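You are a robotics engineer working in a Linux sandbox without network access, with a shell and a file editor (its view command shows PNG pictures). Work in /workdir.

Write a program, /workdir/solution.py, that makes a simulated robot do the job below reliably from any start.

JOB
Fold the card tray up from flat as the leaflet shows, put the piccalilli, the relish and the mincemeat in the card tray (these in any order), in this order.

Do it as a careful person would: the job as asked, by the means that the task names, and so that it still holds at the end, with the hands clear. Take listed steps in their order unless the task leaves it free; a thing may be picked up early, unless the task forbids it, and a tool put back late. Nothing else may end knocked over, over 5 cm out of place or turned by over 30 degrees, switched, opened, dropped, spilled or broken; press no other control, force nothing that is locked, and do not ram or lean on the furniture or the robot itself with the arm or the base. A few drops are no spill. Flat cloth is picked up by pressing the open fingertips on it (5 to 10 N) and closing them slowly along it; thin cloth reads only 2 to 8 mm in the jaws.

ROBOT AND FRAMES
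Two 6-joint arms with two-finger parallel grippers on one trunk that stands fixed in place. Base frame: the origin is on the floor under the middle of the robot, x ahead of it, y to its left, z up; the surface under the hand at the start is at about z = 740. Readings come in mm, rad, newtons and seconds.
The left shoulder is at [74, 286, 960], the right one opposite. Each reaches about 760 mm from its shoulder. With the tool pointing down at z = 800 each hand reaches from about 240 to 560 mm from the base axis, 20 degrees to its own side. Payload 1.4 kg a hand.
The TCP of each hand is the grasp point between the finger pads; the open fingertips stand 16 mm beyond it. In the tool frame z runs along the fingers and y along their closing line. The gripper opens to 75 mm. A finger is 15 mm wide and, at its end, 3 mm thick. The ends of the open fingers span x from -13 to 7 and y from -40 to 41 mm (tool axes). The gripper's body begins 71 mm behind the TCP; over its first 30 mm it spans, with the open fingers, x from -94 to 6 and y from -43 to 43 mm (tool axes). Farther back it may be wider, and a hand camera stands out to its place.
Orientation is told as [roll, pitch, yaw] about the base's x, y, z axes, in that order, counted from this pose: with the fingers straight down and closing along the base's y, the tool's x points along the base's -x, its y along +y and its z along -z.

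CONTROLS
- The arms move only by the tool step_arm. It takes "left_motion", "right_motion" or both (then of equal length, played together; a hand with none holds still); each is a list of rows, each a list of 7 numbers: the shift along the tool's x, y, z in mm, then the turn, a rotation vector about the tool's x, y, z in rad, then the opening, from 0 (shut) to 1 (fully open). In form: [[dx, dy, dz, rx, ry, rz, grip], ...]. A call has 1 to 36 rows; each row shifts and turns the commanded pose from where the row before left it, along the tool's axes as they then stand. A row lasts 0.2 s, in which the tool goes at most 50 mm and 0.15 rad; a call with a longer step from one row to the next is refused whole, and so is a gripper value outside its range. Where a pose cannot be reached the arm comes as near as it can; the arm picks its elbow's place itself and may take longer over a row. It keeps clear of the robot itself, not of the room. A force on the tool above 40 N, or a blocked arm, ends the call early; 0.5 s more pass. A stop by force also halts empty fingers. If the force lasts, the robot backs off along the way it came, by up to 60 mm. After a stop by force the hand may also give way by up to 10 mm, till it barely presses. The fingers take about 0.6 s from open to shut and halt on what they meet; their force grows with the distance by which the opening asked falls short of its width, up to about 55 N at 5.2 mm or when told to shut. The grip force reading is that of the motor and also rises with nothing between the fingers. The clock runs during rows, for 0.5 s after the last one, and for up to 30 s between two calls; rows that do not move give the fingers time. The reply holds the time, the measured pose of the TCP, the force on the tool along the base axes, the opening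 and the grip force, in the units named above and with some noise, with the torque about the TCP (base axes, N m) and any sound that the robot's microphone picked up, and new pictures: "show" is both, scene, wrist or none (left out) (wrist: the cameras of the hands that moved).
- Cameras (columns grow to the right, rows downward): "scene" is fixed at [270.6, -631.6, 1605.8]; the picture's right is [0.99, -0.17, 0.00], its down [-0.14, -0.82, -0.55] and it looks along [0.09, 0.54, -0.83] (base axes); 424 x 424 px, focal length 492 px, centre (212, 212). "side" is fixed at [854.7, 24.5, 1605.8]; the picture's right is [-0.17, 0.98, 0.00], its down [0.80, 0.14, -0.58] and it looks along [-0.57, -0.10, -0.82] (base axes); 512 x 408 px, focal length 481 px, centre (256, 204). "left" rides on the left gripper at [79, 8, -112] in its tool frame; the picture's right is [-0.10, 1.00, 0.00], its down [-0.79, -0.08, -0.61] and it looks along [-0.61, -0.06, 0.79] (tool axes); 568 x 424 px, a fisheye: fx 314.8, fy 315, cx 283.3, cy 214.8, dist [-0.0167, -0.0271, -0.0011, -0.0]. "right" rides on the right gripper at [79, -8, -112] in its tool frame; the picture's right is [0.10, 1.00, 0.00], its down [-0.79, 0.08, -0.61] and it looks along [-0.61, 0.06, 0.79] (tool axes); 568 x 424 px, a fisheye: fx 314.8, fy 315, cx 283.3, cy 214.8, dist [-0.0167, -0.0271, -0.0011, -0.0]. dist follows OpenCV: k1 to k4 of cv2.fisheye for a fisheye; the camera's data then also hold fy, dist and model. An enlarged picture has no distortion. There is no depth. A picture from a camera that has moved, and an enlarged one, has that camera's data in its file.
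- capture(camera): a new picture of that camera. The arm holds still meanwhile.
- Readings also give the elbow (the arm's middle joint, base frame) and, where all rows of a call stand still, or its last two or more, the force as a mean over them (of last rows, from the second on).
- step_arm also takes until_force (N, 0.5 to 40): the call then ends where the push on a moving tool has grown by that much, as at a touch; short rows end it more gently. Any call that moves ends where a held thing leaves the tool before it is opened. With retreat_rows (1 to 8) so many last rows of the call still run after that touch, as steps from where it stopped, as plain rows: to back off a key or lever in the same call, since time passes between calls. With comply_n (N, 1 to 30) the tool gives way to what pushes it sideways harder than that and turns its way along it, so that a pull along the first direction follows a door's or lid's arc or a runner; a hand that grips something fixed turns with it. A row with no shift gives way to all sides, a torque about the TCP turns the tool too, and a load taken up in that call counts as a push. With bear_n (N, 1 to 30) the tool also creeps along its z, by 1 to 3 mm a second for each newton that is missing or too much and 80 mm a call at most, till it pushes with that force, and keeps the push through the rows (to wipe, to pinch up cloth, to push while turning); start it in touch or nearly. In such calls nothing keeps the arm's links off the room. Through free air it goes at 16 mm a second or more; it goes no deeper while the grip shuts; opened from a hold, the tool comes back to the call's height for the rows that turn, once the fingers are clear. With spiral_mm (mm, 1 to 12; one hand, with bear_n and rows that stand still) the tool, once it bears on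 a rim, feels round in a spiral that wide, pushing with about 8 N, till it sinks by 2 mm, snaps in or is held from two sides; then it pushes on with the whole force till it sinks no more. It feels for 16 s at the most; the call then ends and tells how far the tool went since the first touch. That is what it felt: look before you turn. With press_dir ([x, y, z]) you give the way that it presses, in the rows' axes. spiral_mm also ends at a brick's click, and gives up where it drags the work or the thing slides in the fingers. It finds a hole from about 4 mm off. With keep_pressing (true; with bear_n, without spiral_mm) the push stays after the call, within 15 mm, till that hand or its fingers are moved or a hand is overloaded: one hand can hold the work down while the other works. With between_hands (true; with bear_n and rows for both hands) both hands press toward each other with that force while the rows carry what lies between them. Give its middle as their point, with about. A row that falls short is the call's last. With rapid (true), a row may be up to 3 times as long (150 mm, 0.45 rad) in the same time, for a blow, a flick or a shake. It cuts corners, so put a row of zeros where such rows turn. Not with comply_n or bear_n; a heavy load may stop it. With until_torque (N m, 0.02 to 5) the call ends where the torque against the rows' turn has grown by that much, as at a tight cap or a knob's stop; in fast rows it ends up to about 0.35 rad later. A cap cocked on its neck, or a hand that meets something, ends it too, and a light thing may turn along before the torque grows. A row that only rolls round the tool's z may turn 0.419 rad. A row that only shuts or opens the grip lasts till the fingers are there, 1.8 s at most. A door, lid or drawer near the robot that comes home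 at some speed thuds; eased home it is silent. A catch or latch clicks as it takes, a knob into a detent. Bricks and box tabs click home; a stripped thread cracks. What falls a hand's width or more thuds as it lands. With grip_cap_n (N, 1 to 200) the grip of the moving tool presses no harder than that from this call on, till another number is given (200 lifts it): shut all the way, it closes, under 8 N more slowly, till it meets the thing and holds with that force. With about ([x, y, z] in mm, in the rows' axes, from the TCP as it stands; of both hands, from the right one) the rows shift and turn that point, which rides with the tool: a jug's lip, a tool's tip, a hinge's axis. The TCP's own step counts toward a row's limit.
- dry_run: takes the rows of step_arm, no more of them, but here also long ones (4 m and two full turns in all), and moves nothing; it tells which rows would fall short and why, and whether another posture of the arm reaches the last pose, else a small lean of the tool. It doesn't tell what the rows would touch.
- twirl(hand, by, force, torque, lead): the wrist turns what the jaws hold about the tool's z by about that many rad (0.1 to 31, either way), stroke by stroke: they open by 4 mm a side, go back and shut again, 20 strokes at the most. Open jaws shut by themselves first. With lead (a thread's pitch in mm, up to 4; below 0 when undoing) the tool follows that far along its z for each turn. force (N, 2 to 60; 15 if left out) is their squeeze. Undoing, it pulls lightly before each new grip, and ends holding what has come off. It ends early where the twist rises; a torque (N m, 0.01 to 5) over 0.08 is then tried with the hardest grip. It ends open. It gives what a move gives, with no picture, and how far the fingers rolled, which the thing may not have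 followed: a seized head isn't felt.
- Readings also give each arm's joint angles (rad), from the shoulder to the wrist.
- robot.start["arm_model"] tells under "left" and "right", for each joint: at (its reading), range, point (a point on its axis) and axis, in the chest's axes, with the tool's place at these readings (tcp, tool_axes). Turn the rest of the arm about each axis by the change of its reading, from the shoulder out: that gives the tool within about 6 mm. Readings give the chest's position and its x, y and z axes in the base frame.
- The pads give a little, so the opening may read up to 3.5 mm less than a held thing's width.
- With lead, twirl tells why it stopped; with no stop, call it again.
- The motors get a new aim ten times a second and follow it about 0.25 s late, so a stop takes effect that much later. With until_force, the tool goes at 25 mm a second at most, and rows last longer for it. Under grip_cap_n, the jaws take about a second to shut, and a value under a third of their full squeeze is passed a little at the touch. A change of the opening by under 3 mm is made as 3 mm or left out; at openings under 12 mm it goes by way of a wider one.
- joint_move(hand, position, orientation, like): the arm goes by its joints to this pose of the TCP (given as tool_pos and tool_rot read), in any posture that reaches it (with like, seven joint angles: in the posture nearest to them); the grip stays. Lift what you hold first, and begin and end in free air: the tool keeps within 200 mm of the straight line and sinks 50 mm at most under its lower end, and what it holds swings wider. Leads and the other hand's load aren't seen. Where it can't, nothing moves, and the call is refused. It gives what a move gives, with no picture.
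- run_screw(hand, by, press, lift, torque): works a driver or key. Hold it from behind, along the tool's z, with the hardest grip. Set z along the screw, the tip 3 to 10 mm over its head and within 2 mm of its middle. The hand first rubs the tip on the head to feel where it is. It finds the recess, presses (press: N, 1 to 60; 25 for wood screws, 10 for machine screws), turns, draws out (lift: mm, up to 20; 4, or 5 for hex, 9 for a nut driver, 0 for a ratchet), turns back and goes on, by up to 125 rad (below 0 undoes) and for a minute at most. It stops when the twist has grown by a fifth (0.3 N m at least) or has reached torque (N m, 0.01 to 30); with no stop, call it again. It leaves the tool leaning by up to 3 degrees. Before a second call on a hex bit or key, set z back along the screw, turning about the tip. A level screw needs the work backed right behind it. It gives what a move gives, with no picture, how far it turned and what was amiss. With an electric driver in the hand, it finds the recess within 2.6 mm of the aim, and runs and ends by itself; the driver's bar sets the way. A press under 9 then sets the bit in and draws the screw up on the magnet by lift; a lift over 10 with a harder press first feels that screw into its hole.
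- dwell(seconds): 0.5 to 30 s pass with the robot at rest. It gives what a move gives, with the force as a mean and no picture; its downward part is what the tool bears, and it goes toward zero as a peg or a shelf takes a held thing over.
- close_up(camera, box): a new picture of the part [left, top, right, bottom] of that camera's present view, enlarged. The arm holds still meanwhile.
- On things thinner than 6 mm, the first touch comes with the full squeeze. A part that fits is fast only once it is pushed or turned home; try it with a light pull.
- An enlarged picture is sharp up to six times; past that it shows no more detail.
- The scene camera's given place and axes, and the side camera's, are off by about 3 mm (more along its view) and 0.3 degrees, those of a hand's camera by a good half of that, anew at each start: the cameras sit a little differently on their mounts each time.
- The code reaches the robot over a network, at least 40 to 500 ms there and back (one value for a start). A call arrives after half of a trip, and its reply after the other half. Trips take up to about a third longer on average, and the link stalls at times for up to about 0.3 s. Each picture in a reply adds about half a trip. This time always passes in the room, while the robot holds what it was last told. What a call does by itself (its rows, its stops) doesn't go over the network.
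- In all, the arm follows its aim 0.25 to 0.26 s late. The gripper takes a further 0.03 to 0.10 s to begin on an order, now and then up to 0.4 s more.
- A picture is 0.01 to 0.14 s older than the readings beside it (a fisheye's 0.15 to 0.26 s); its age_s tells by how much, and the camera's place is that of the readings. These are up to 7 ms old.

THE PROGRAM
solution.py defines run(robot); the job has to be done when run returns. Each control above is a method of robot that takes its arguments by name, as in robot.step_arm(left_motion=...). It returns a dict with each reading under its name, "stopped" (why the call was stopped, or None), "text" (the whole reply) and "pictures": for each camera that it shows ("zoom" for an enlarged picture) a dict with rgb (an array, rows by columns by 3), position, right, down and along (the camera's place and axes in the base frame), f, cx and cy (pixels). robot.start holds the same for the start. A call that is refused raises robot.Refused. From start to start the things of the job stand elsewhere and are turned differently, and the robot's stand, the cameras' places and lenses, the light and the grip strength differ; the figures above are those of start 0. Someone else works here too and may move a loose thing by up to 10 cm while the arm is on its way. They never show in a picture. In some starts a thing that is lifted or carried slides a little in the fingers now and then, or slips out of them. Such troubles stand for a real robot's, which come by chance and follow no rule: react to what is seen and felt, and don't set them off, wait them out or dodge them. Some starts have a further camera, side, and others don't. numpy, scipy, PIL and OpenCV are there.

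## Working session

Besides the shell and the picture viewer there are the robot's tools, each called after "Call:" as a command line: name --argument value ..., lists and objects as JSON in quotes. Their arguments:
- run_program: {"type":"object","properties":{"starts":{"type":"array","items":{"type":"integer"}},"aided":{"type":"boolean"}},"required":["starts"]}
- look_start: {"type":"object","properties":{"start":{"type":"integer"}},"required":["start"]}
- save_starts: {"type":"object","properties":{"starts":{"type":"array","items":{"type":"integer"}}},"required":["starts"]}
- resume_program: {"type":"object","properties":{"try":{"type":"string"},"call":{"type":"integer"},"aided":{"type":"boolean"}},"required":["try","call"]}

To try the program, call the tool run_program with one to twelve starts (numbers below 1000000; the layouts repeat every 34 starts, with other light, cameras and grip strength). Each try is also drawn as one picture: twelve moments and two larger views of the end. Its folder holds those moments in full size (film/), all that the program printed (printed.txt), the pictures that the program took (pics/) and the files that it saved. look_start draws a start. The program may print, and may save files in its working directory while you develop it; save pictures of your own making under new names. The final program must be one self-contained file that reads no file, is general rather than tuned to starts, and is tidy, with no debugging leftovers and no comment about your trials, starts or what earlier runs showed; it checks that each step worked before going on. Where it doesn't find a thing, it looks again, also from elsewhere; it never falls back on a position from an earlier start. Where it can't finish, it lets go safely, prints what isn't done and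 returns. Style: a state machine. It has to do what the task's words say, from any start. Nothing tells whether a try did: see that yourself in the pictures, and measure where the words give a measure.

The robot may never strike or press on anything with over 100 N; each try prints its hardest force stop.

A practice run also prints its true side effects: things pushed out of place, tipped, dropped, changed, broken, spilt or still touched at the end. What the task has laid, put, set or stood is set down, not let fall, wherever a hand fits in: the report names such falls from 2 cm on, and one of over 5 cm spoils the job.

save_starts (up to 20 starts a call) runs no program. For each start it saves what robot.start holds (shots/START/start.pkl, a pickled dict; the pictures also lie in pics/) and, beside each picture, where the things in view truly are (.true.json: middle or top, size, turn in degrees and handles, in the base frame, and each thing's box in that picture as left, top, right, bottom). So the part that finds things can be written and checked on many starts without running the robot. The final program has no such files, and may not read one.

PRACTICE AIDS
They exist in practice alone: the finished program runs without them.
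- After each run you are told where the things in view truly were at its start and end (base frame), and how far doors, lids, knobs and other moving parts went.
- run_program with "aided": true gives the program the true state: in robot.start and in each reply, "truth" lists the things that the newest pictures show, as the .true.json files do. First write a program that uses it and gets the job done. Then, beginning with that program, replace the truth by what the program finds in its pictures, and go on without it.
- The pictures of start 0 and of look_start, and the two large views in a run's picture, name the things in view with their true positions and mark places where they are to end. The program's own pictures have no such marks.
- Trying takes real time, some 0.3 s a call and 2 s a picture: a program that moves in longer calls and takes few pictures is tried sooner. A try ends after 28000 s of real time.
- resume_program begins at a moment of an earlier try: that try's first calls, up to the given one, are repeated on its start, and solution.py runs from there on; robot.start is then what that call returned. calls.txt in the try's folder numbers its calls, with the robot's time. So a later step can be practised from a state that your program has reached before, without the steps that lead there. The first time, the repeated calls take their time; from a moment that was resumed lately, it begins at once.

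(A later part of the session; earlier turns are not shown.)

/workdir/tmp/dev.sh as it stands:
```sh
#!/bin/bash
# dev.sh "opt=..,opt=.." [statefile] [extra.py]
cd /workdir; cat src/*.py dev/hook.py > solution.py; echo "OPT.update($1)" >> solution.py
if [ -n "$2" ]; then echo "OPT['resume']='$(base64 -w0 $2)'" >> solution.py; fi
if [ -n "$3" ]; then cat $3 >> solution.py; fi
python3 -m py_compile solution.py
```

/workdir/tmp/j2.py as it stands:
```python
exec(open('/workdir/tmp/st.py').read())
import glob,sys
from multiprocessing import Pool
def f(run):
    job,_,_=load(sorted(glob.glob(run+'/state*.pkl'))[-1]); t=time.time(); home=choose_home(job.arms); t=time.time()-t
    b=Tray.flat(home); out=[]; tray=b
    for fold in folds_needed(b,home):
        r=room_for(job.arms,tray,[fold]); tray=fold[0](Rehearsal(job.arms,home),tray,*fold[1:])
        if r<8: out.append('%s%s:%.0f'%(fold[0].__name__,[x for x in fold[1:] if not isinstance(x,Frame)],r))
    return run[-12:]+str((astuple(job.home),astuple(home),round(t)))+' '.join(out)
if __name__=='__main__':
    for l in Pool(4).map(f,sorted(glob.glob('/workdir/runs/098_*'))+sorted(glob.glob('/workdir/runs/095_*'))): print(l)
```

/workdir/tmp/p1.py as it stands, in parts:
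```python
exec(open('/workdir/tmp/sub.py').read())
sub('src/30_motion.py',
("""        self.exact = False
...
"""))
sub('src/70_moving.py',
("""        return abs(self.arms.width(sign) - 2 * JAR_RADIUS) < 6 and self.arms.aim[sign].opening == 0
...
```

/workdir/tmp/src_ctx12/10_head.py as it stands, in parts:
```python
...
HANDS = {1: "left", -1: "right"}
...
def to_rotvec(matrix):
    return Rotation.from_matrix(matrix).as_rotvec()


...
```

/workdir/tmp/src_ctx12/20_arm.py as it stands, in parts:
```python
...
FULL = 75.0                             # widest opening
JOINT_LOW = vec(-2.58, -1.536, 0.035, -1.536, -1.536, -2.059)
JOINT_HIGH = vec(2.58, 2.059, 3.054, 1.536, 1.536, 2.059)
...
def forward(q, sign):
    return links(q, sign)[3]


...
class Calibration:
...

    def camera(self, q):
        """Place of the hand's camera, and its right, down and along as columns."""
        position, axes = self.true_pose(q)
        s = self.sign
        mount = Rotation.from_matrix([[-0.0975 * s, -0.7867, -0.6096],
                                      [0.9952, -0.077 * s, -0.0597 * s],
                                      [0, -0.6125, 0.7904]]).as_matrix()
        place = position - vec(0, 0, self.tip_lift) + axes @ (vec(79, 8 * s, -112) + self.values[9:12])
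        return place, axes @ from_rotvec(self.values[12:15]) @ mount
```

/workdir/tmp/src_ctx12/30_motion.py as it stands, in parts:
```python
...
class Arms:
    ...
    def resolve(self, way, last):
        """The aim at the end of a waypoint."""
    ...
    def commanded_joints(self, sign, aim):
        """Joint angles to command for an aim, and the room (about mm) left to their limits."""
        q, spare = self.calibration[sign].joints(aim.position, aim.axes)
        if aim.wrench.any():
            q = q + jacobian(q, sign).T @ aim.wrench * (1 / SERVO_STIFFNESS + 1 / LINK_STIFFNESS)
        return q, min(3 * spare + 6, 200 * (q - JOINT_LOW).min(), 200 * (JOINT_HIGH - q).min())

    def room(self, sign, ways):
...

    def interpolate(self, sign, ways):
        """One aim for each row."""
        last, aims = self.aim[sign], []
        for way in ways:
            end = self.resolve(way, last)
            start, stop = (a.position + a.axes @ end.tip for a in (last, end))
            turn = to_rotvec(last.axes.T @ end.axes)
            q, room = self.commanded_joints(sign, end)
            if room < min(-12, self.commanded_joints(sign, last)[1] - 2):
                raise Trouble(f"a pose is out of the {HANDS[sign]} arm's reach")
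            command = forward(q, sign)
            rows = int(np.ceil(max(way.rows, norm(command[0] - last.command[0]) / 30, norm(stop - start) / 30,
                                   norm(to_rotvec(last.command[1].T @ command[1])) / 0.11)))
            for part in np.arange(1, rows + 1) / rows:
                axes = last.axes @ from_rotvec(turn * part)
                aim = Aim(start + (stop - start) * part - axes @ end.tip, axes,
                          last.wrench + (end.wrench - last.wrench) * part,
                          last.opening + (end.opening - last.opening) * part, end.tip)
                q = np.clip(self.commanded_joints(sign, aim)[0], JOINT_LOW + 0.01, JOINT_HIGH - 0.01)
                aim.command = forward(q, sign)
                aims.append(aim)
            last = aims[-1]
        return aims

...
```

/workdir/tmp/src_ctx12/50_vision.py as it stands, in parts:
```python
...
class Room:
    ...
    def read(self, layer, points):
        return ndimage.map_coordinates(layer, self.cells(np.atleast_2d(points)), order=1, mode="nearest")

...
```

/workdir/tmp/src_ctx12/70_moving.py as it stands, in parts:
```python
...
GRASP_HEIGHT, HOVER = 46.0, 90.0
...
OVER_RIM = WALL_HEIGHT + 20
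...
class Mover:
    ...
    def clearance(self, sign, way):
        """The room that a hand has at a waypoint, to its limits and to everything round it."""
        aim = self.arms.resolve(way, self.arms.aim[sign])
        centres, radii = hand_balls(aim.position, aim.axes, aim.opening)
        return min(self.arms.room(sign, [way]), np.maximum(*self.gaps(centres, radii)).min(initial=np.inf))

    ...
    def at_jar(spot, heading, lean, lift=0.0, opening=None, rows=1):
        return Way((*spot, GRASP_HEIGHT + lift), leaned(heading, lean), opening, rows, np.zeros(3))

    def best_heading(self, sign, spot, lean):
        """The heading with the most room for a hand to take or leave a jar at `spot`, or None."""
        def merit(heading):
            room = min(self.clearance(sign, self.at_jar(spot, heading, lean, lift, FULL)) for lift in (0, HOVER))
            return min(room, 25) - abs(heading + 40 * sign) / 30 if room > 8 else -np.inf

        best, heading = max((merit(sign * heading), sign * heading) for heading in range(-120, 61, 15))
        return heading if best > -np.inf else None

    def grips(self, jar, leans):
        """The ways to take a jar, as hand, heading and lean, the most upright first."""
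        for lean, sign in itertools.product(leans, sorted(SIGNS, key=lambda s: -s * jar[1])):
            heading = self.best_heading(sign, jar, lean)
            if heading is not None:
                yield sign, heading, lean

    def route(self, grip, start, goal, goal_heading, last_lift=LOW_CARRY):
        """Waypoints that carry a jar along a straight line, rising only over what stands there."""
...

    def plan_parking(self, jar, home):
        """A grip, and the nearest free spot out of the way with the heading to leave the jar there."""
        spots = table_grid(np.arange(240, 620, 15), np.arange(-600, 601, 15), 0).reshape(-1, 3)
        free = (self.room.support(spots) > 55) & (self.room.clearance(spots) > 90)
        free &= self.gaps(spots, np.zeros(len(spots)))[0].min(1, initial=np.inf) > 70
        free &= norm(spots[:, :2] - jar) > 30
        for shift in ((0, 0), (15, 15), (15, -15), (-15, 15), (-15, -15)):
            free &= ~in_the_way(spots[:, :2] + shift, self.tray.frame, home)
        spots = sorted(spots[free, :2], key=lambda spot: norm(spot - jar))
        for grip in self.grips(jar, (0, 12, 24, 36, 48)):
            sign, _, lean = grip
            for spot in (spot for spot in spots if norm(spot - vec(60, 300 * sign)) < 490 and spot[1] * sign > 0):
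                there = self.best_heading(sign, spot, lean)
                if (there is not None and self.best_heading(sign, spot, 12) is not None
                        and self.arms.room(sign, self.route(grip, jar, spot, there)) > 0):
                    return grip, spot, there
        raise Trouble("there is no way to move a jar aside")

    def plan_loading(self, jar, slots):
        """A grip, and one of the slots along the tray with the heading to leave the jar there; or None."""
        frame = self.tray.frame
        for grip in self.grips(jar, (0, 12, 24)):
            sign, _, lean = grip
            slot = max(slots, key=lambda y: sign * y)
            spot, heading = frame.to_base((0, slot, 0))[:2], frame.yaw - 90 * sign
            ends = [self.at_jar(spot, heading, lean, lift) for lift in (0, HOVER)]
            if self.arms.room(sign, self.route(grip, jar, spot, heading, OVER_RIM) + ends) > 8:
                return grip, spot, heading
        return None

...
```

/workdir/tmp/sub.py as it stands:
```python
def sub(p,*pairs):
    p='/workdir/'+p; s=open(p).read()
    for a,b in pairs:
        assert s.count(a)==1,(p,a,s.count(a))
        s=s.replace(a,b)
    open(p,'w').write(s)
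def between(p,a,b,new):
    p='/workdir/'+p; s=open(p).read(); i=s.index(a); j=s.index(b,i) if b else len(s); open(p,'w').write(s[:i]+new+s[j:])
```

```bash
cd /workdir; sed -i 's/^import glob,sys/import glob,sys,time/; s/Pool(4)/Pool(2)/' tmp/j2.py; python3 tmp/j2.py > tmp/j2_before.txt; cat tmp/j2_before.txt
cat > tmp/e1.py <<'E'
exec(open('/workdir/tmp/sub.py').read())
sub('src/20_arm.py',('''    def camera(self, q):
        """Place of the hand's camera''','''    def limits(self):
        """The least and the greatest readings.  A true joint has to keep off its stops, too."""
        zeros = self.values[:6]
        return JOINT_LOW + np.maximum(0, 0.03 - zeros), JOINT_HIGH - np.maximum(0, 0.03 + zeros)

    def camera(self, q):
        """Place of the hand's camera'''))
sub('src/30_motion.py',('''        return q, min(3 * spare + 6, 200 * (q - JOINT_LOW).min(), 200 * (JOINT_HIGH - q).min())
''','''        low, high = self.calibration[sign].limits()
        return q, min(3 * spare + 6, 200 * (q - low).min(), 200 * (high - q).min())
'''),('''        last, aims = self.aim[sign], []
        for way in ways:
            end''','''        last, aims = self.aim[sign], []
        low, high = self.calibration[sign].limits()
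        for way in ways:
            end'''),('''                q = np.clip(self.commanded_joints(sign, aim)[0], JOINT_LOW + 0.01, JOINT_HIGH - 0.01)
                aim.command = forward(q, sign)
''','''                aim.command = forward(np.clip(self.commanded_joints(sign, aim)[0], low + 0.01, high - 0.01), sign)
'''))
E
python3 tmp/e1.py;  python3 tmp/j2.py > tmp/j2_after.txt; echo; cat tmp/j2_after.txt
```

```text
/098_start18((392, -10, -11), (392, -10, -11), 1)
/098_start19((356, -80, -8), (356, -80, -8), 35)crease_flap[1]:7
/098_start22((392, -10, -11), (392, -10, -11), 1)
/098_start23((380, -10, -11), (380, -10, -11), 2)
/098_start24((392, -10, -11), (392, -10, -11), 0)
/098_start25((392, -10, -11), (392, -10, -11), 0)
/098_start27((392, -45, -11), (392, 25, -11), 2)
/098_start28((392, -10, -11), (392, -10, -11), 1)
/098_start31((392, -10, -11), (392, -10, -11), 1)
/098_start32((392, -10, -11), (392, -10, -11), 1)
s/095_start0((392, -10, -11), (392, -10, -11), 1)
/095_start12((392, -10, -11), (392, -10, -11), 1)fold_ear[1, 1]:5
/095_start13((392, 25, -11), (392, 25, -11), 2)
/095_start14((392, -10, -11), (392, -10, -11), 0)
/095_start15((380, -10, -11), (380, -10, -11), 2)
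/095_start17((392, -10, -11), (392, -10, -11), 0)
s/095_start8((392, -10, -11), (392, -10, -11), 1)
s/095_start9((392, -10, -11), (392, -10, -11), 0)

/098_start18((392, -10, -11), (392, -10, -11), 1)
/098_start19((356, -80, -8), (356, -80, -8), 42)crease_flap[1]:7
/098_start22((392, -10, -11), (392, -10, -11), 1)
/098_start23((380, -10, -11), (380, -10, -11), 2)
/098_start24((392, -10, -11), (392, -10, -11), 1)fold_ear[1, 1]:4
/098_start25((392, -10, -11), (392, -10, -11), 1)
/098_start27((392, -45, -11), (392, 25, -11), 2)
/098_start28((392, -10, -11), (392, -10, -11), 1)
/098_start31((392, -10, -11), (392, -10, -11), 1)
/098_start32((392, -10, -11), (392, -10, -11), 1)fold_ear[1, 1]:5
s/095_start0((392, -10, -11), (392, -10, -11), 1)
/095_start12((392, -10, -11), (392, -10, -11), 1)fold_ear[1, 1]:5
/095_start13((392, 25, -11), (392, 25, -11), 2)
/095_start14((392, -10, -11), (392, -10, -11), 1)
/095_start15((380, -10, -11), (380, -10, -11), 2)
/095_start17((392, -10, -11), (392, -10, -11), 1)
s/095_start8((392, -10, -11), (392, -45, -11), 1)
s/095_start9((392, -10, -11), (392, -10, -11), 1)
```

```bash
cd /workdir; cat > tmp/e2.py <<'E'
exec(open('/workdir/tmp/sub.py').read())
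sub('src/30_motion.py',('''    def interpolate(self, sign, ways):
''','''    def meets_body(self, sign, ways):
        """Whether, by the robot's own check, an arm would meet its body on the way along these waypoints."""
        aim, rows = self.aim[sign], []
        position, axes = aim.command
        for way in ways:
            aim = self.resolve(way, aim)
            goal, turned = forward(self.commanded_joints(sign, aim)[0], sign)
            rows.append(np.r_[(goal - position) @ axes, to_rotvec(axes.T @ turned), 1].tolist())
            position, axes = goal, turned
        try:
            return "body" in self.robot.dry_run(**{HANDS[sign] + "_motion": rows})["text"]
        except self.robot.Refused:
            return True

    def interpolate(self, sign, ways):
'''))
between('src/70_moving.py','    def best_heading(','    def grips(','''    def best_heading(self, sign, spot, lean):
        """The heading with the most room for a hand to take or leave a jar at `spot`, or None."""
        visits, merits = {}, {}
        for heading in range(-120 * sign, 61 * sign, 15 * sign):
            visits[heading] = [self.at_jar(spot, heading, lean, lift, FULL) for lift in (HOVER, 0)]
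            room = min(self.clearance(sign, way) for way in visits[heading])
            if room > 8:
                merits[heading] = min(room, 25) - abs(heading + 40 * sign) / 30
        ranked = sorted(merits, key=merits.get, reverse=True)
        return next((heading for heading in ranked if not self.arms.meets_body(sign, visits[heading])), None)

''')
sub('src/70_moving.py',('''    def plan_parking(self''','''    def is_passable(self, sign, route, room):
        return self.arms.room(sign, route) > room and not self.arms.meets_body(sign, route[::2])

    def plan_parking(self'''),
('(0, 12, 24, 36, 48)','(0, 12, 24, 36, 48, -15)'),
('''and self.arms.room(sign, self.route(grip, jar, spot, there)) > 0):''','''and self.is_passable(sign, self.route(grip, jar, spot, there), 0)):'''),
('''if self.arms.room(sign, self.route(grip, jar, spot, heading, OVER_RIM) + ends) > 8:''','''if self.is_passable(sign, self.route(grip, jar, spot, heading, OVER_RIM) + ends, 8):'''))
E
cat tmp/sub.py; python3 tmp/e2.py; sed -n '/def best_heading/,/def route/p' src/70_moving.py; grep -n "body" runs/098_start19/log.txt | head -3; cat runs/098_start19/log.txt | head -30 | cut -c1-220
```

```text
def sub(p,*pairs):
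    p='/workdir/'+p; s=open(p).read()
    for a,b in pairs:
        assert s.count(a)==1,(p,a,s.count(a))
        s=s.replace(a,b)
    open(p,'w').write(s)
def between(p,a,b,new):
    p='/workdir/'+p; s=open(p).read(); i=s.index(a); j=s.index(b,i) if b else len(s); open(p,'w').write(s[:i]+new+s[j:])
    def best_heading(self, sign, spot, lean):
        """The heading with the most room for a hand to take or leave a jar at `spot`, or None."""
        visits, merits = {}, {}
        for heading in range(-120 * sign, 61 * sign, 15 * sign):
            visits[heading] = [self.at_jar(spot, heading, lean, lift, FULL) for lift in (HOVER, 0)]
            room = min(self.clearance(sign, way) for way in visits[heading])
            if room > 8:
                merits[heading] = min(room, 25) - abs(heading + 40 * sign) / 30
        ranked = sorted(merits, key=merits.get, reverse=True)
        return next((heading for heading in ranked if not self.arms.meets_body(sign, visits[heading])), None)

    def grips(self, jar, leans):
        """The ways to take a jar, as hand, heading and lean, the most upright first."""
        for lean, sign in itertools.product(leans, sorted(SIGNS, key=lambda s: -s * jar[1])):
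            heading = self.best_heading(sign, jar, lean)
            if heading is not None:
                yield sign, heading, lean

    def route(self, grip, start, goal, goal_heading, last_lift=LOW_CARRY):
4:park: the hand did not get the jar by its body
12:   #69 step_arm  right hand out of reach, approached as far as the arm can: row 9 (row 9: the arm would meet the robot's body; 
20:   #107 step_arm  right hand out of reach, approached as far as the arm can: row 9 (row 9: the arm would meet the robot's body; 
@0 t0 survey
   blank 362,51,-7.3 W 0  home (356, -80, -8) jars [[604,-152],[250,277],[279,-184]] true 249,272,0 277,-186,0 601,-155,0
@17 t23 park 2
park: the hand did not get the jar by its body
@21 t69 recover
   true 361,47,-7.0 W -0 -0 E 0 -0 -0 0 L 0 -0 -0 R 0 -0 -0 | err [ 0.1  4.1 -0.3] {} 0.97 tilt 0
@32 t87 seek_jars
   jars [[605,-151],[249,276],[204,-247]] true 249,272,0 204,-250,0 601,-155,0
   true 361,47,-7.0 W -0 -0 E 0 -0 -0 0 L 0 -0 -0 R 0 -0 -0 | err [ 0.1  3.9 -0.3] {10: -8, 11: 11, 13: -16, 14: 16} 0.97 tilt 0
@57 t130 park 1
@67 t157 park 2
   #69 step_arm  right hand out of reach, approached as far as the arm can: row 9 (row 9: the arm would meet the robot's body; 
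park: a move fell short
@69 t162 recover
   true 361,47,-7.0 W -0 -0 E 0 -0 -0 0 L 0 -0 -0 R 0 -0 -0 | err [ 0.   4.1 -0.3] {10: -14, 11: 15, 13: -24, 14: 24} 0.97 tilt 0
@80 t180 seek_jars
   jars [[605,-151],[257,362],[204,-248]] true 256,357,0 204,-250,0 601,-155,0
   true 361,47,-7.0 W -0 -0 E 0 -0 -0 0 L 0 -0 -0 R 0 -0 -0 | err [-0.4  4.1 -0.3] {10: -24, 11: 25, 13: -27, 14: 27} 0.97 tilt 0
@105 t222 park 2
   #107 step_arm  right hand out of reach, approached as far as the arm can: row 9 (row 9: the arm would meet the robot's body; 
park: a move fell short
@107 t230 recover
   true 361,47,-7.0 W -0 -0 E 0 -0 -0 0 L 0 -0 -0 R 0 -0 -0 | err [-0.2  3.8 -0.3] {10: -21, 11: 21, 13: -29, 14: 29} 0.97 tilt 0
@118 t248 seek_jars
   jars [[605,-151],[257,362],[204,-249]] true 256,357,0 204,-250,0 601,-155,0
   true 361,47,-7.0 W -0 -0 E 0 -0 -0 0 L 0 -0 -0 R 0 -0 -0 | err [-0.   4.1 -0.3] {10: -24, 11: 25, 13: -29, 14: 30} 0.97 tilt 0
@143 t290 park 2
Not done: the tray is not folded and locked; 3 of the jars are not in the tray
end #143 t290 clicks 0
```

```bash
cd /workdir; tmp/dev.sh "most=3"
```

```text
(no output)
```

Call:
run_program --starts '[19,24,36,39,41,45,50,55,60,63,64,67]' --aided true

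```text
start 19: the program ran to its end; ended at 1169 s after 449 calls; force stops 0; side effects: none; picture: runs/103_start19/film.png
truly, at the start (base frame, mm): card tray middle [361.0, 47.0, 741.0], turned -97.0 degrees; piccalilli middle [249.0, 272.0, 775.0], turned -60.0 degrees; card tray inside top [365.0, 47.0, 743.0], turned -97.0 degrees; relish middle [277.0, -186.0, 775.0], turned 92.0 degrees; mincemeat middle [601.0, -155.0, 775.0], turned 21.0 degrees; card tray left front ear middle [299.0, 191.0, 741.0], turned to -0.0 degrees (shut 90.0, open 0.0); card tray front wall middle [281.0, 58.0, 741.0], turned to -0.0 degrees (shut 90.0, open 0.0); card tray left outer wall middle [378.0, 184.0, 741.0], turned to 0.0 degrees (shut 90.0, open 0.0); card tray left wall top middle [382.0, 211.0, 741.0], turned to -0.0 degrees (shut 90.0, open 0.0); card tray left inner wall middle [385.0, 238.0, 741.0], turned to -0.0 degrees (shut 90.0, open 0.0); card tray right wall top middle [339.0, -116.0, 741.0], turned to -0.0 degrees (shut 90.0, open 0.0); card tray right inner wall middle [336.0, -143.0, 741.0], turned to -0.0 degrees (shut 90.0, open 0.0); card tray right outer wall middle [343.0, -89.0, 741.0], turned to 0.0 degrees (shut 90.0, open 0.0); card tray left back ear middle [457.0, 171.0, 741.0], turned to 0.0 degrees (shut 90.0, open 0.0); card tray right front ear middle [265.0, -76.0, 741.0], turned to 0.0 degrees (shut 90.0, open 0.0); card tray back wall middle [441.0, 37.0, 741.0], turned to -0.0 degrees (shut 90.0, open 0.0)
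truly, at the end (base frame, mm): card tray middle [349.0, -90.0, 741.0], turned -96.0 degrees; piccalilli middle [358.0, -27.0, 778.0], turned -111.0 degrees; card tray inside top [353.0, -90.0, 743.0], turned -96.0 degrees; relish middle [343.0, -154.0, 778.0], turned 129.0 degrees; mincemeat middle [348.0, -96.0, 778.0], turned 75.0 degrees; card tray right wall top middle [337.0, -200.0, 790.0], turned to 86.5 degrees (shut 90.0, open 0.0); card tray left wall top middle [361.0, 20.0, 790.0], turned to 87.8 degrees (shut 90.0, open 0.0); card tray right outer wall middle [337.0, -203.0, 766.0], turned to 89.4 degrees (shut 90.0, open 0.0); card tray right inner wall middle [338.0, -196.0, 766.0], turned to 92.7 degrees (shut 90.0, open 0.0); card tray right front ear middle [305.0, -196.0, 764.0], turned to 89.5 degrees (shut 90.0, open 0.0); card tray right back ear middle [370.0, -203.0, 764.0], turned to 89.5 degrees (shut 90.0, open 0.0); card tray left outer wall middle [362.0, 23.0, 766.0], turned to 89.4 degrees (shut 90.0, open 0.0); card tray left back ear middle [393.0, 16.0, 764.0], turned to 89.5 degrees (shut 90.0, open 0.0); card tray left inner wall middle [361.0, 16.0, 766.0], turned to 91.3 degrees (shut 90.0, open 0.0); card tray left front ear middle [329.0, 23.0, 764.0], turned to 89.5 degrees (shut 90.0, open 0.0); leaflet middle [611.0, 130.0, 873.0], turned -75.0 degrees
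truly, parts that move: card tray left front ear turns from 90 (shut) to 0 (open) degrees: -0 at the start, -14.2 to 163.8 on the way, 89.5 at the end; card tray front wall turns from 90 (shut) to 0 (open) degrees: -0 at the start, -0 to 141.3 on the way, 89.4 at the end; card tray left outer wall turns from 90 (shut) to 0 (open) degrees: 0 at the start, -1 to 90.8 on the way, 89.4 at the end; card tray left wall top turns from 90 (shut) to 0 (open) degrees: -0 at the start, -1.8 to 89.3 on the way, 87.8 at the end; card tray left inner wall turns from 90 (shut) to 0 (open) degrees: -0 at the start, -0 to 124.3 on the way, 91.3 at the end; card tray right wall top turns from 90 (shut) to 0 (open) degrees: -0 at the start, -1 to 88 on the way, 86.5 at the end; card tray right inner wall turns from 90 (shut) to 0 (open) degrees: -0 at the start, -0 to 132.7 on the way, 92.7 at the end; card tray right outer wall turns from 90 (shut) to 0 (open) degrees: 0 at the start, -0.1 to 90.7 on the way, 89.4 at the end

start 24: the program ran to its end; ended at 964 s after 448 calls; force stops 0; side effects: none; picture: runs/103_start24/film.png
truly, at the start (base frame, mm): card tray middle [491.0, -94.0, 741.0], turned -84.0 degrees; piccalilli middle [312.0, 157.0, 775.0], turned -109.0 degrees; card tray inside top [495.0, -94.0, 743.0], turned -84.0 degrees; relish middle [342.0, -372.0, 775.0], turned 16.0 degrees; mincemeat middle [574.0, -359.0, 775.0], turned -147.0 degrees; card tray right front ear middle [427.0, -236.0, 741.0], turned to 0.0 degrees (shut 90.0, open 0.0); card tray right inner wall middle [512.0, -285.0, 741.0], turned to -0.0 degrees (shut 90.0, open 0.0); card tray right wall top middle [509.0, -258.0, 741.0], turned to -0.0 degrees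 (shut 90.0, open 0.0); card tray left front ear middle [398.0, 31.0, 741.0], turned to -0.0 degrees (shut 90.0, open 0.0); card tray right outer wall middle [506.0, -231.0, 741.0], turned to 0.0 degrees (shut 90.0, open 0.0); card tray front wall middle [411.0, -103.0, 741.0], turned to -0.0 degrees (shut 90.0, open 0.0); card tray left wall top middle [473.0, 70.0, 741.0], turned to -0.0 degrees (shut 90.0, open 0.0); card tray left outer wall middle [476.0, 43.0, 741.0], turned to 0.0 degrees (shut 90.0, open 0.0); card tray left inner wall middle [470.0, 96.0, 741.0], turned to -0.0 degrees (shut 90.0, open 0.0); card tray right back ear middle [584.0, -219.0, 741.0], turned to -0.0 degrees (shut 90.0, open 0.0); card tray left back ear middle [555.0, 48.0, 741.0], turned to 0.0 degrees (shut 90.0, open 0.0)
truly, at the end (base frame, mm): card tray middle [397.0, -20.0, 741.0], turned -100.0 degrees; piccalilli middle [406.0, 43.0, 778.0], turned -164.0 degrees; card tray inside top [401.0, -21.0, 743.0], turned -100.0 degrees; relish middle [396.0, -19.0, 778.0], turned 54.0 degrees; mincemeat middle [387.0, -80.0, 778.0], turned -172.0 degrees; card tray right wall top middle [378.0, -129.0, 790.0], turned to 87.3 degrees (shut 90.0, open 0.0); card tray left wall top middle [415.0, 89.0, 790.0], turned to 87.7 degrees (shut 90.0, open 0.0); card tray right outer wall middle [378.0, -132.0, 766.0], turned to 89.4 degrees (shut 90.0, open 0.0); card tray right inner wall middle [379.0, -125.0, 766.0], turned to 91.9 degrees (shut 90.0, open 0.0); card tray right front ear middle [347.0, -123.0, 764.0], turned to 89.5 degrees (shut 90.0, open 0.0); card tray right back ear middle [410.0, -134.0, 764.0], turned to 89.5 degrees (shut 90.0, open 0.0); card tray left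 outer wall middle [416.0, 92.0, 766.0], turned to 89.4 degrees (shut 90.0, open 0.0); card tray left back ear middle [447.0, 83.0, 764.0], turned to 89.5 degrees (shut 90.0, open 0.0); card tray left inner wall middle [414.0, 85.0, 766.0], turned to 91.4 degrees (shut 90.0, open 0.0); card tray left front ear middle [383.0, 94.0, 764.0], turned to 89.5 degrees (shut 90.0, open 0.0); card tray front wall middle [341.0, -11.0, 766.0], turned to 89.4 degrees (shut 90.0, open 0.0)
truly, parts that move: card tray right front ear turns from 90 (shut) to 0 (open) degrees: 0 at the start, -13.5 to 163.7 on the way, 89.5 at the end; card tray right inner wall turns from 90 (shut) to 0 (open) degrees: -0 at the start, -0 to 132.8 on the way, 91.9 at the end; card tray right wall top turns from 90 (shut) to 0 (open) degrees: -0 at the start, -0.4 to 88.8 on the way, 87.3 at the end; card tray left front ear turns from 90 (shut) to 0 (open) degrees: -0 at the start, -13.5 to 163.4 on the way, 89.5 at the end; card tray right outer wall turns from 90 (shut) to 0 (open) degrees: 0 at the start, -0.5 to 90.7 on the way, 89.4 at the end; card tray front wall turns from 90 (shut) to 0 (open) degrees: -0 at the start, -0 to 141 on the way, 89.4 at the end; card tray left wall top turns from 90 (shut) to 0 (open) degrees: -0 at the start, -0 to 89.3 on the way, 87.7 at the end; card tray left outer wall turns from 90 (shut) to 0 (open) degrees: 0 at the start, -0.5 to 90.7 on the way, 89.4 at the end

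start 36: the program ran to its end; ended at 1097 s after 457 calls; force stops 0; side effects: none; picture: runs/103_start36/film.png
truly, at the start (base frame, mm): card tray middle [433.0, -54.0, 741.0], turned 94.0 degrees; piccalilli middle [446.0, 307.0, 775.0], turned -116.0 degrees; card tray inside top [429.0, -54.0, 743.0], turned 94.0 degrees; relish middle [494.0, -391.0, 775.0], turned -99.0 degrees; mincemeat middle [315.0, -364.0, 775.0], turned -59.0 degrees; card tray right back ear middle [345.0, 75.0, 741.0], turned to -0.0 degrees (shut 90.0, open 0.0); card tray left back ear middle [363.0, -194.0, 741.0], turned to 0.0 degrees (shut 90.0, open 0.0); card tray right outer wall middle [424.0, 83.0, 741.0], turned to 0.0 degrees (shut 90.0, open 0.0); card tray right wall top middle [422.0, 110.0, 741.0], turned to -0.0 degrees (shut 90.0, open 0.0); card tray back wall middle [353.0, -60.0, 741.0], turned to -0.0 degrees (shut 90.0, open 0.0); card tray right inner wall middle [420.0, 137.0, 741.0], turned to -0.0 degrees (shut 90.0, open 0.0); card tray left inner wall middle [446.0, -245.0, 741.0], turned to -0.0 degrees (shut 90.0, open 0.0); card tray left wall top middle [445.0, -219.0, 741.0], turned to -0.0 degrees (shut 90.0, open 0.0); card tray left outer wall middle [443.0, -191.0, 741.0], turned to 0.0 degrees (shut 90.0, open 0.0); card tray right front ear middle [503.0, 85.0, 741.0], turned to 0.0 degrees (shut 90.0, open 0.0); card tray left front ear middle [522.0, -183.0, 741.0], turned to -0.0 degrees (shut 90.0, open 0.0)
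truly, at the end (base frame, mm): card tray middle [393.0, -15.0, 741.0], turned 80.0 degrees; piccalilli middle [404.0, 44.0, 778.0], turned -170.0 degrees; card tray inside top [389.0, -15.0, 743.0], turned 80.0 degrees; relish middle [382.0, -76.0, 778.0], turned -63.0 degrees; mincemeat middle [394.0, -17.0, 778.0], turned -23.0 degrees; card tray left wall top middle [374.0, -124.0, 790.0], turned to 86.9 degrees (shut 90.0, open 0.0); card tray right wall top middle [412.0, 93.0, 790.0], turned to 88.3 degrees (shut 90.0, open 0.0); card tray left outer wall middle [373.0, -127.0, 766.0], turned to 89.4 degrees (shut 90.0, open 0.0); card tray right outer wall middle [412.0, 97.0, 766.0], turned to 89.4 degrees (shut 90.0, open 0.0); card tray left inner wall middle [374.0, -120.0, 766.0], turned to 92.2 degrees (shut 90.0, open 0.0); card tray left back ear middle [342.0, -118.0, 764.0], turned to 89.5 degrees (shut 90.0, open 0.0); card tray right front ear middle [443.0, 88.0, 764.0], turned to 89.5 degrees (shut 90.0, open 0.0); card tray right inner wall middle [411.0, 90.0, 766.0], turned to 90.8 degrees (shut 90.0, open 0.0); card tray left front ear middle [406.0, -129.0, 764.0], turned to 89.5 degrees (shut 90.0, open 0.0); card tray right back ear middle [380.0, 99.0, 764.0], turned to 89.5 degrees (shut 90.0, open 0.0); card tray back wall middle [337.0, -5.0, 766.0], turned to 89.4 degrees (shut 90.0, open 0.0)
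truly, parts that move: card tray right back ear turns from 90 (shut) to 0 (open) degrees: -0 at the start, -11.6 to 163.8 on the way, 89.5 at the end; card tray left back ear turns from 90 (shut) to 0 (open) degrees: 0 at the start, -11.6 to 164 on the way, 89.5 at the end; card tray right outer wall turns from 90 (shut) to 0 (open) degrees: 0 at the start, -2.3 to 90.7 on the way, 89.4 at the end; card tray right wall top turns from 90 (shut) to 0 (open) degrees: -0 at the start, -2.2 to 89.9 on the way, 88.3 at the end; card tray back wall turns from 90 (shut) to 0 (open) degrees: -0 at the start, -0 to 140.1 on the way, 89.4 at the end; card tray right inner wall turns from 90 (shut) to 0 (open) degrees: -0 at the start, -0 to 123.3 on the way, 90.8 at the end; card tray left inner wall turns from 90 (shut) to 0 (open) degrees: -0 at the start, -0 to 133.8 on the way, 92.2 at the end; card tray left wall top turns from 90 (shut) to 0 (open) degrees: -0 at the start, -0.3 to 88.5 on the way, 86.9 at the end

start 39: the program ran to its end; ended at 1018 s after 446 calls; force stops 0; side effects: none; picture: runs/103_start39/film.png
truly, at the start (base frame, mm): card tray middle [495.0, 38.0, 741.0], turned 105.0 degrees; piccalilli middle [405.0, 299.0, 775.0], turned 145.0 degrees; card tray inside top [491.0, 37.0, 743.0], turned 105.0 degrees; relish middle [681.0, -352.0, 775.0], turned 19.0 degrees; mincemeat middle [564.0, -259.0, 775.0], turned 144.0 degrees; card tray right back ear middle [384.0, 147.0, 741.0], turned to -0.0 degrees (shut 90.0, open 0.0); card tray back wall middle [417.0, 17.0, 741.0], turned to -0.0 degrees (shut 90.0, open 0.0); card tray right outer wall middle [459.0, 171.0, 741.0], turned to 0.0 degrees (shut 90.0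, open 0.0); card tray right wall top middle [452.0, 197.0, 741.0], turned to -0.0 degrees (shut 90.0, open 0.0); card tray right inner wall middle [446.0, 223.0, 741.0], turned to -0.0 degrees (shut 90.0, open 0.0); card tray left back ear middle [452.0, -113.0, 741.0], turned to 0.0 degrees (shut 90.0, open 0.0); card tray right front ear middle [537.0, 188.0, 741.0], turned to 0.0 degrees (shut 90.0, open 0.0); card tray front wall middle [573.0, 58.0, 741.0], turned to -0.0 degrees (shut 90.0, open 0.0); card tray left outer wall middle [530.0, -95.0, 741.0], turned to 0.0 degrees (shut 90.0, open 0.0); card tray left wall top middle [537.0, -122.0, 741.0], turned to -0.0 degrees (shut 90.0, open 0.0); card tray left inner wall middle [544.0, -148.0, 741.0], turned to -0.0 degrees (shut 90.0, open 0.0)
truly, at the end (base frame, mm): card tray middle [382.0, -14.0, 741.0], turned 79.0 degrees; piccalilli middle [393.0, 47.0, 778.0], turned 90.0 degrees; card tray inside top [378.0, -14.0, 743.0], turned 79.0 degrees; relish middle [382.0, -16.0, 778.0], turned 23.0 degrees; mincemeat middle [370.0, -74.0, 778.0], turned 104.0 degrees; card tray left wall top middle [361.0, -123.0, 790.0], turned to 87.0 degrees (shut 90.0, open 0.0); card tray right wall top middle [402.0, 94.0, 790.0], turned to 86.8 degrees (shut 90.0, open 0.0); card tray left outer wall middle [361.0, -126.0, 766.0], turned to 89.4 degrees (shut 90.0, open 0.0); card tray left inner wall middle [362.0, -119.0, 766.0], turned to 92.1 degrees (shut 90.0, open 0.0); card tray left back ear middle [330.0, -117.0, 764.0], turned to 89.5 degrees (shut 90.0, open 0.0); card tray left front ear middle [393.0, -128.0, 764.0], turned to 89.5 degrees (shut 90.0, open 0.0); card tray right outer wall middle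 [403.0, 97.0, 766.0], turned to 89.4 degrees (shut 90.0, open 0.0); card tray right inner wall middle [401.0, 90.0, 766.0], turned to 92.4 degrees (shut 90.0, open 0.0); card tray right front ear middle [434.0, 88.0, 764.0], turned to 89.5 degrees (shut 90.0, open 0.0); card tray right back ear middle [370.0, 100.0, 764.0], turned to 89.5 degrees (shut 90.0, open 0.0); card tray back wall middle [326.0, -4.0, 766.0], turned to 89.4 degrees (shut 90.0, open 0.0)
truly, parts that move: card tray right back ear turns from 90 (shut) to 0 (open) degrees: -0 at the start, -14.1 to 163.8 on the way, 89.5 at the end; card tray back wall turns from 90 (shut) to 0 (open) degrees: -0 at the start, -0 to 141.3 on the way, 89.4 at the end; card tray right outer wall turns from 90 (shut) to 0 (open) degrees: 0 at the start, -0.4 to 90.7 on the way, 89.4 at the end; card tray right wall top turns from 90 (shut) to 0 (open) degrees: -0 at the start, -0.2 to 88.4 on the way, 86.8 at the end; card tray right inner wall turns from 90 (shut) to 0 (open) degrees: -0 at the start, -0 to 132.3 on the way, 92.4 at the end; card tray left back ear turns from 90 (shut) to 0 (open) degrees: 0 at the start, -14.1 to 164.3 on the way, 89.5 at the end; card tray right front ear turns from 90 (shut) to 0 (open) degrees: 0 at the start, -12.1 to 144.9 on the way, 89.5 at the end; card tray front wall turns from 90 (shut) to 0 (open) degrees: -0 at the start, -0 to 140.3 on the way, 89.4 at the end

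start 41: the program ran to its end; ended at 1015 s after 463 calls; force stops 0; side effects: none; picture: runs/103_start41/film.png
truly, at the start (base frame, mm): card tray middle [489.0, 8.0, 741.0], turned -70.0 degrees; piccalilli middle [404.0, 315.0, 775.0], turned -156.0 degrees; card tray inside top [493.0, 10.0, 743.0], turned -70.0 degrees; relish middle [466.0, -335.0, 775.0], turned 153.0 degrees; mincemeat middle [591.0, -222.0, 775.0], turned 137.0 degrees; card tray right front ear middle [460.0, -145.0, 741.0], turned to 0.0 degrees (shut 90.0, open 0.0); card tray front wall middle [413.0, -19.0, 741.0], turned to -0.0 degrees (shut 90.0, open 0.0); card tray right wall top middle [545.0, -147.0, 741.0], turned to -0.0 degrees (shut 90.0, open 0.0); card tray right outer wall middle [535.0, -121.0, 741.0], turned to 0.0 degrees (shut 90.0, open 0.0); card tray right inner wall middle [554.0, -172.0, 741.0], turned to -0.0 degrees (shut 90.0, open 0.0); card tray right back ear middle [609.0, -92.0, 741.0], turned to -0.0 degrees (shut 90.0, open 0.0); card tray left inner wall middle [425.0, 189.0, 741.0], turned to -0.0 degrees (shut 90.0, open 0.0); card tray left front ear middle [370.0, 109.0, 741.0], turned to -0.0 degrees (shut 90.0, open 0.0); card tray back wall middle [566.0, 35.0, 741.0], turned to -0.0 degrees (shut 90.0, open 0.0); card tray left wall top middle [434.0, 164.0, 741.0], turned to -0.0 degrees (shut 90.0, open 0.0); card tray left outer wall middle [444.0, 138.0, 741.0], turned to 0.0 degrees (shut 90.0, open 0.0)
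truly, at the end (base frame, mm): card tray middle [386.0, -3.0, 741.0], turned -102.0 degrees; piccalilli middle [398.0, 60.0, 778.0], turned 146.0 degrees; card tray inside top [390.0, -4.0, 743.0], turned -102.0 degrees; relish middle [372.0, -63.0, 778.0], turned 157.0 degrees; mincemeat middle [385.0, -3.0, 778.0], turned 93.0 degrees; card tray left wall top middle [409.0, 105.0, 790.0], turned to 86.8 degrees (shut 90.0, open 0.0); card tray right wall top middle [363.0, -111.0, 790.0], turned to 87.0 degrees (shut 90.0, open 0.0); card tray left outer wall middle [409.0, 108.0, 766.0], turned to 89.4 degrees (shut 90.0, open 0.0); card tray left inner wall middle [408.0, 101.0, 766.0], turned to 92.3 degrees (shut 90.0, open 0.0); card tray right outer wall middle [362.0, -114.0, 766.0], turned to 89.4 degrees (shut 90.0, open 0.0); card tray left front ear middle [377.0, 112.0, 764.0], turned to 89.5 degrees (shut 90.0, open 0.0); card tray left back ear middle [440.0, 98.0, 764.0], turned to 89.5 degrees (shut 90.0, open 0.0); card tray right inner wall middle [364.0, -107.0, 766.0], turned to 92.2 degrees (shut 90.0, open 0.0); card tray front wall middle [330.0, 9.0, 766.0], turned to 89.4 degrees (shut 90.0, open 0.0); card tray back wall middle [441.0, -14.0, 766.0], turned to 89.4 degrees (shut 90.0, open 0.0); leaflet middle [747.0, -42.0, 873.0], turned -88.0 degrees
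truly, parts that move: card tray right front ear turns from 90 (shut) to 0 (open) degrees: 0 at the start, -17.5 to 163.2 on the way, 89.5 at the end; card tray front wall turns from 90 (shut) to 0 (open) degrees: -0 at the start, -0 to 142.3 on the way, 89.4 at the end; card tray right wall top turns from 90 (shut) to 0 (open) degrees: -0 at the start, -0.7 to 88.5 on the way, 87 at the end; card tray right outer wall turns from 90 (shut) to 0 (open) degrees: 0 at the start, -0.4 to 90.7 on the way, 89.4 at the end; card tray right inner wall turns from 90 (shut) to 0 (open) degrees: -0 at the start, -0.1 to 134.7 on the way, 92.2 at the end; card tray right back ear turns from 90 (shut) to 0 (open) degrees: -0 at the start, -17.1 to 141.5 on the way, 89.5 at the end; card tray left inner wall turns from 90 (shut) to 0 (open) degrees: -0 at the start, -0 to 124.8 on the way, 92.3 at the end; card tray left front ear turns from 90 (shut) to 0 (open) degrees: -0 at the start, -17.5 to 163.8 on the way, 89.5 at the end

start 45: the program ran to its end; ended at 1179 s after 496 calls; force stops 0; side effects: none; picture: runs/103_start45/film.png
truly, at the start (base frame, mm): card tray middle [463.0, 48.0, 741.0], turned 119.0 degrees; piccalilli middle [284.0, 295.0, 775.0], turned 19.0 degrees; card tray inside top [460.0, 46.0, 743.0], turned 119.0 degrees; relish middle [431.0, -182.0, 775.0], turned -33.0 degrees; mincemeat middle [298.0, 12.0, 775.0], turned 35.0 degrees; card tray right inner wall middle [372.0, 217.0, 741.0], turned to -0.0 degrees (shut 90.0, open 0.0); card tray right wall top middle [385.0, 193.0, 741.0], turned to -0.0 degrees (shut 90.0, open 0.0); card tray right outer wall middle [398.0, 169.0, 741.0], turned to 0.0 degrees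 (shut 90.0, open 0.0); card tray right back ear middle [330.0, 128.0, 741.0], turned to -0.0 degrees (shut 90.0, open 0.0); card tray left back ear middle [458.0, -108.0, 741.0], turned to 0.0 degrees (shut 90.0, open 0.0); card tray back wall middle [392.0, 10.0, 741.0], turned to -0.0 degrees (shut 90.0, open 0.0); card tray right front ear middle [469.0, 204.0, 741.0], turned to 0.0 degrees (shut 90.0, open 0.0); card tray left outer wall middle [529.0, -73.0, 741.0], turned to 0.0 degrees (shut 90.0, open 0.0); card tray left wall top middle [542.0, -97.0, 741.0], turned to -0.0 degrees (shut 90.0, open 0.0); card tray left inner wall middle [555.0, -120.0, 741.0], turned to -0.0 degrees (shut 90.0, open 0.0); card tray front wall middle [534.0, 87.0, 741.0], turned to -0.0 degrees (shut 90.0, open 0.0)
truly, at the end (base frame, mm): card tray middle [392.0, -12.0, 741.0], turned 81.0 degrees; piccalilli middle [403.0, 50.0, 778.0], turned -36.0 degrees; card tray inside top [388.0, -11.0, 743.0], turned 81.0 degrees; relish middle [393.0, -13.0, 778.0], turned 16.0 degrees; mincemeat middle [381.0, -74.0, 778.0], turned 72.0 degrees; card tray left wall top middle [374.0, -121.0, 790.0], turned to 87.1 degrees (shut 90.0, open 0.0); card tray right wall top middle [410.0, 97.0, 790.0], turned to 86.8 degrees (shut 90.0, open 0.0); card tray left outer wall middle [373.0, -124.0, 766.0], turned to 89.4 degrees (shut 90.0, open 0.0); card tray left inner wall middle [374.0, -117.0, 766.0], turned to 92.0 degrees (shut 90.0, open 0.0); card tray left front ear middle [405.0, -126.0, 764.0], turned to 89.5 degrees (shut 90.0, open 0.0); card tray left back ear middle [342.0, -115.0, 764.0], turned to 89.5 degrees (shut 90.0, open 0.0); card tray right outer wall middle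 [410.0, 100.0, 766.0], turned to 89.4 degrees (shut 90.0, open 0.0); card tray right inner wall middle [409.0, 93.0, 766.0], turned to 92.3 degrees (shut 90.0, open 0.0); card tray right back ear middle [378.0, 102.0, 764.0], turned to 89.5 degrees (shut 90.0, open 0.0); card tray front wall middle [448.0, -21.0, 766.0], turned to 89.4 degrees (shut 90.0, open 0.0); card tray back wall middle [336.0, -3.0, 766.0], turned to 89.4 degrees (shut 90.0, open 0.0)
truly, parts that move: card tray right inner wall turns from 90 (shut) to 0 (open) degrees: -0 at the start, -0 to 123.2 on the way, 92.3 at the end; card tray right wall top turns from 90 (shut) to 0 (open) degrees: -0 at the start, -1.2 to 88.4 on the way, 86.8 at the end; card tray right outer wall turns from 90 (shut) to 0 (open) degrees: 0 at the start, -0.2 to 91 on the way, 89.4 at the end; card tray right back ear turns from 90 (shut) to 0 (open) degrees: -0 at the start, -8.5 to 163.3 on the way, 89.5 at the end; card tray left back ear turns from 90 (shut) to 0 (open) degrees: 0 at the start, -8.5 to 162.5 on the way, 89.5 at the end; card tray back wall turns from 90 (shut) to 0 (open) degrees: -0 at the start, -0 to 138.6 on the way, 89.4 at the end; card tray right front ear turns from 90 (shut) to 0 (open) degrees: 0 at the start, -6.2 to 147 on the way, 89.5 at the end; card tray left outer wall turns from 90 (shut) to 0 (open) degrees: 0 at the start, -0.5 to 90.7 on the way, 89.4 at the end

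start 50: the program ran to its end; ended at 1064 s after 493 calls; force stops 0; side effects: none; picture: runs/103_start50/film.png
truly, at the start (base frame, mm): card tray middle [423.0, -80.0, 741.0], turned -88.0 degrees; piccalilli middle [611.0, 129.0, 775.0], turned -23.0 degrees; card tray inside top [427.0, -80.0, 743.0], turned -88.0 degrees; relish middle [663.0, -196.0, 775.0], turned 135.0 degrees; mincemeat middle [625.0, 16.0, 775.0], turned 20.0 degrees; card tray left front ear middle [338.0, 51.0, 741.0], turned to -0.0 degrees (shut 90.0, open 0.0); card tray left inner wall middle [415.0, 112.0, 741.0], turned to -0.0 degrees (shut 90.0, open 0.0); card tray left wall top middle [416.0, 85.0, 741.0], turned to -0.0 degrees (shut 90.0, open 0.0); card tray left outer wall middle [417.0, 58.0, 741.0], turned to 0.0 degrees (shut 90.0, open 0.0); card tray right front ear middle [349.0, -217.0, 741.0], turned to 0.0 degrees (shut 90.0, open 0.0); card tray front wall middle [342.0, -83.0, 741.0], turned to -0.0 degrees (shut 90.0, open 0.0); card tray left back ear middle [496.0, 58.0, 741.0], turned to 0.0 degrees (shut 90.0, open 0.0); card tray right outer wall middle [428.0, -217.0, 741.0], turned to 0.0 degrees (shut 90.0, open 0.0); card tray right wall top middle [429.0, -244.0, 741.0], turned to -0.0 degrees (shut 90.0, open 0.0); card tray right inner wall middle [431.0, -271.0, 741.0], turned to -0.0 degrees (shut 90.0, open 0.0); card tray back wall middle [503.0, -76.0, 741.0], turned to -0.0 degrees (shut 90.0, open 0.0)
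truly, at the end (base frame, mm): card tray middle [395.0, 27.0, 741.0], turned -99.0 degrees; piccalilli middle [420.0, 445.0, 775.0], turned -22.0 degrees; card tray inside top [399.0, 26.0, 743.0], turned -99.0 degrees; relish middle [663.0, -196.0, 775.0], turned 135.0 degrees; mincemeat middle [513.0, 431.0, 775.0], turned 21.0 degrees; card tray right wall top middle [378.0, -82.0, 790.0], turned to 87.9 degrees (shut 90.0, open 0.0); card tray left wall top middle [412.0, 136.0, 790.0], turned to 86.9 degrees (shut 90.0, open 0.0); card tray right outer wall middle [377.0, -85.0, 766.0], turned to 89.4 degrees (shut 90.0, open 0.0); card tray left outer wall middle [412.0, 139.0, 766.0], turned to 89.4 degrees (shut 90.0, open 0.0); card tray right inner wall middle [378.0, -78.0, 766.0], turned to 91.3 degrees (shut 90.0, open 0.0); card tray left inner wall middle [411.0, 132.0, 766.0], turned to 92.3 degrees (shut 90.0, open 0.0); card tray right front ear middle [346.0, -77.0, 764.0], turned to 89.5 degrees (shut 90.0, open 0.0); card tray left front ear middle [380.0, 141.0, 764.0], turned to 89.5 degrees (shut 90.0, open 0.0); card tray left back ear middle [444.0, 131.0, 765.0], turned to 89.5 degrees (shut 90.0, open 0.0); card tray right back ear middle [410.0, -87.0, 765.0], turned to 89.5 degrees (shut 90.0, open 0.0); card tray front wall middle [339.0, 36.0, 766.0], turned to 89.8 degrees (shut 90.0, open 0.0)
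truly, parts that move: card tray left front ear turns from 90 (shut) to 0 (open) degrees: -0 at the start, -13.5 to 164.3 on the way, 89.5 at the end; card tray left inner wall turns from 90 (shut) to 0 (open) degrees: -0 at the start, -0 to 123.2 on the way, 92.3 at the end; card tray left wall top turns from 90 (shut) to 0 (open) degrees: -0 at the start, -1.8 to 88.4 on the way, 86.9 at the end; card tray left outer wall turns from 90 (shut) to 0 (open) degrees: 0 at the start, -0.5 to 90.7 on the way, 89.4 at the end; card tray right front ear turns from 90 (shut) to 0 (open) degrees: 0 at the start, -13.5 to 162.7 on the way, 89.5 at the end; card tray front wall turns from 90 (shut) to 0 (open) degrees: -0 at the start, -0 to 141 on the way, 89.8 at the end; card tray left back ear turns from 90 (shut) to 0 (open) degrees: 0 at the start, -13.8 to 144.6 on the way, 89.5 at the end; card tray right outer wall turns from 90 (shut) to 0 (open) degrees: 0 at the start, -0.1 to 90.7 on the way, 89.4 at the end

start 55: the program ran to its end; ended at 1042 s after 450 calls; force stops 0; side effects: none; picture: runs/103_start55/film.png
truly, at the start (base frame, mm): card tray middle [389.0, 172.0, 741.0], turned -63.0 degrees; piccalilli middle [359.0, 447.0, 775.0], turned 180.0 degrees; card tray inside top [392.0, 174.0, 743.0], turned -63.0 degrees; relish middle [359.0, -104.0, 775.0], turned 109.0 degrees; mincemeat middle [591.0, -245.0, 775.0], turned 48.0 degrees; card tray left outer wall middle [326.0, 295.0, 741.0], turned to 0.0 degrees (shut 90.0, open 0.0); card tray left front ear middle [257.0, 256.0, 741.0], turned to -0.0 degrees (shut 90.0, open 0.0); card tray left wall top middle [313.0, 319.0, 741.0], turned to -0.0 degrees (shut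 90.0, open 0.0); card tray left inner wall middle [301.0, 343.0, 741.0], turned to -0.0 degrees (shut 90.0, open 0.0); card tray front wall middle [317.0, 135.0, 741.0], turned to -0.0 degrees (shut 90.0, open 0.0); card tray left back ear middle [398.0, 328.0, 741.0], turned to 0.0 degrees (shut 90.0, open 0.0); card tray back wall middle [461.0, 209.0, 741.0], turned to -0.0 degrees (shut 90.0, open 0.0); card tray right front ear middle [380.0, 16.0, 741.0], turned to 0.0 degrees (shut 90.0, open 0.0); card tray right outer wall middle [452.0, 50.0, 741.0], turned to 0.0 degrees (shut 90.0, open 0.0); card tray right back ear middle [521.0, 89.0, 741.0], turned to -0.0 degrees (shut 90.0, open 0.0); card tray right wall top middle [464.0, 26.0, 741.0], turned to -0.0 degrees (shut 90.0, open 0.0)
truly, at the end (base frame, mm): card tray middle [381.0, -7.0, 741.0], turned -100.0 degrees; piccalilli middle [392.0, 55.0, 778.0], turned 124.0 degrees; card tray inside top [385.0, -8.0, 743.0], turned -100.0 degrees; relish middle [380.0, -7.0, 778.0], turned 128.0 degrees; mincemeat middle [369.0, -71.0, 778.0], turned 81.0 degrees; card tray right wall top middle [361.0, -116.0, 790.0], turned to 87.0 degrees (shut 90.0, open 0.0); card tray left wall top middle [401.0, 101.0, 790.0], turned to 87.1 degrees (shut 90.0, open 0.0); card tray right outer wall middle [360.0, -119.0, 766.0], turned to 89.4 degrees (shut 90.0, open 0.0); card tray right inner wall middle [362.0, -112.0, 766.0], turned to 92.1 degrees (shut 90.0, open 0.0); card tray right back ear middle [393.0, -121.0, 764.0], turned to 89.5 degrees (shut 90.0, open 0.0); card tray right front ear middle [329.0, -110.0, 764.0], turned to 89.5 degrees (shut 90.0, open 0.0); card tray left outer wall middle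 [401.0, 105.0, 766.0], turned to 89.4 degrees (shut 90.0, open 0.0); card tray left back ear middle [432.0, 95.0, 764.0], turned to 89.5 degrees (shut 90.0, open 0.0); card tray left inner wall middle [400.0, 98.0, 766.0], turned to 92.1 degrees (shut 90.0, open 0.0); card tray left front ear middle [369.0, 107.0, 764.0], turned to 89.5 degrees (shut 90.0, open 0.0); card tray back wall middle [437.0, -17.0, 766.0], turned to 89.4 degrees (shut 90.0, open 0.0)
truly, parts that move: card tray left outer wall turns from 90 (shut) to 0 (open) degrees: 0 at the start, -0.1 to 90.7 on the way, 89.4 at the end; card tray left front ear turns from 90 (shut) to 0 (open) degrees: -0 at the start, -17.3 to 164.1 on the way, 89.5 at the end; card tray left wall top turns from 90 (shut) to 0 (open) degrees: -0 at the start, -1.7 to 88.6 on the way, 87.1 at the end; card tray left inner wall turns from 90 (shut) to 0 (open) degrees: -0 at the start, -0 to 123 on the way, 92.1 at the end; card tray front wall turns from 90 (shut) to 0 (open) degrees: -0 at the start, -0 to 142.2 on the way, 89.4 at the end; card tray left back ear turns from 90 (shut) to 0 (open) degrees: 0 at the start, -6.1 to 144.3 on the way, 89.5 at the end; card tray back wall turns from 90 (shut) to 0 (open) degrees: -0 at the start, -0 to 137.5 on the way, 89.4 at the end; card tray right front ear turns from 90 (shut) to 0 (open) degrees: 0 at the start, -17.3 to 163.6 on the way, 89.5 at the end

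start 60: the program ran to its end; ended at 1143 s after 465 calls; force stops 0; side effects: none; picture: runs/103_start60/film.png
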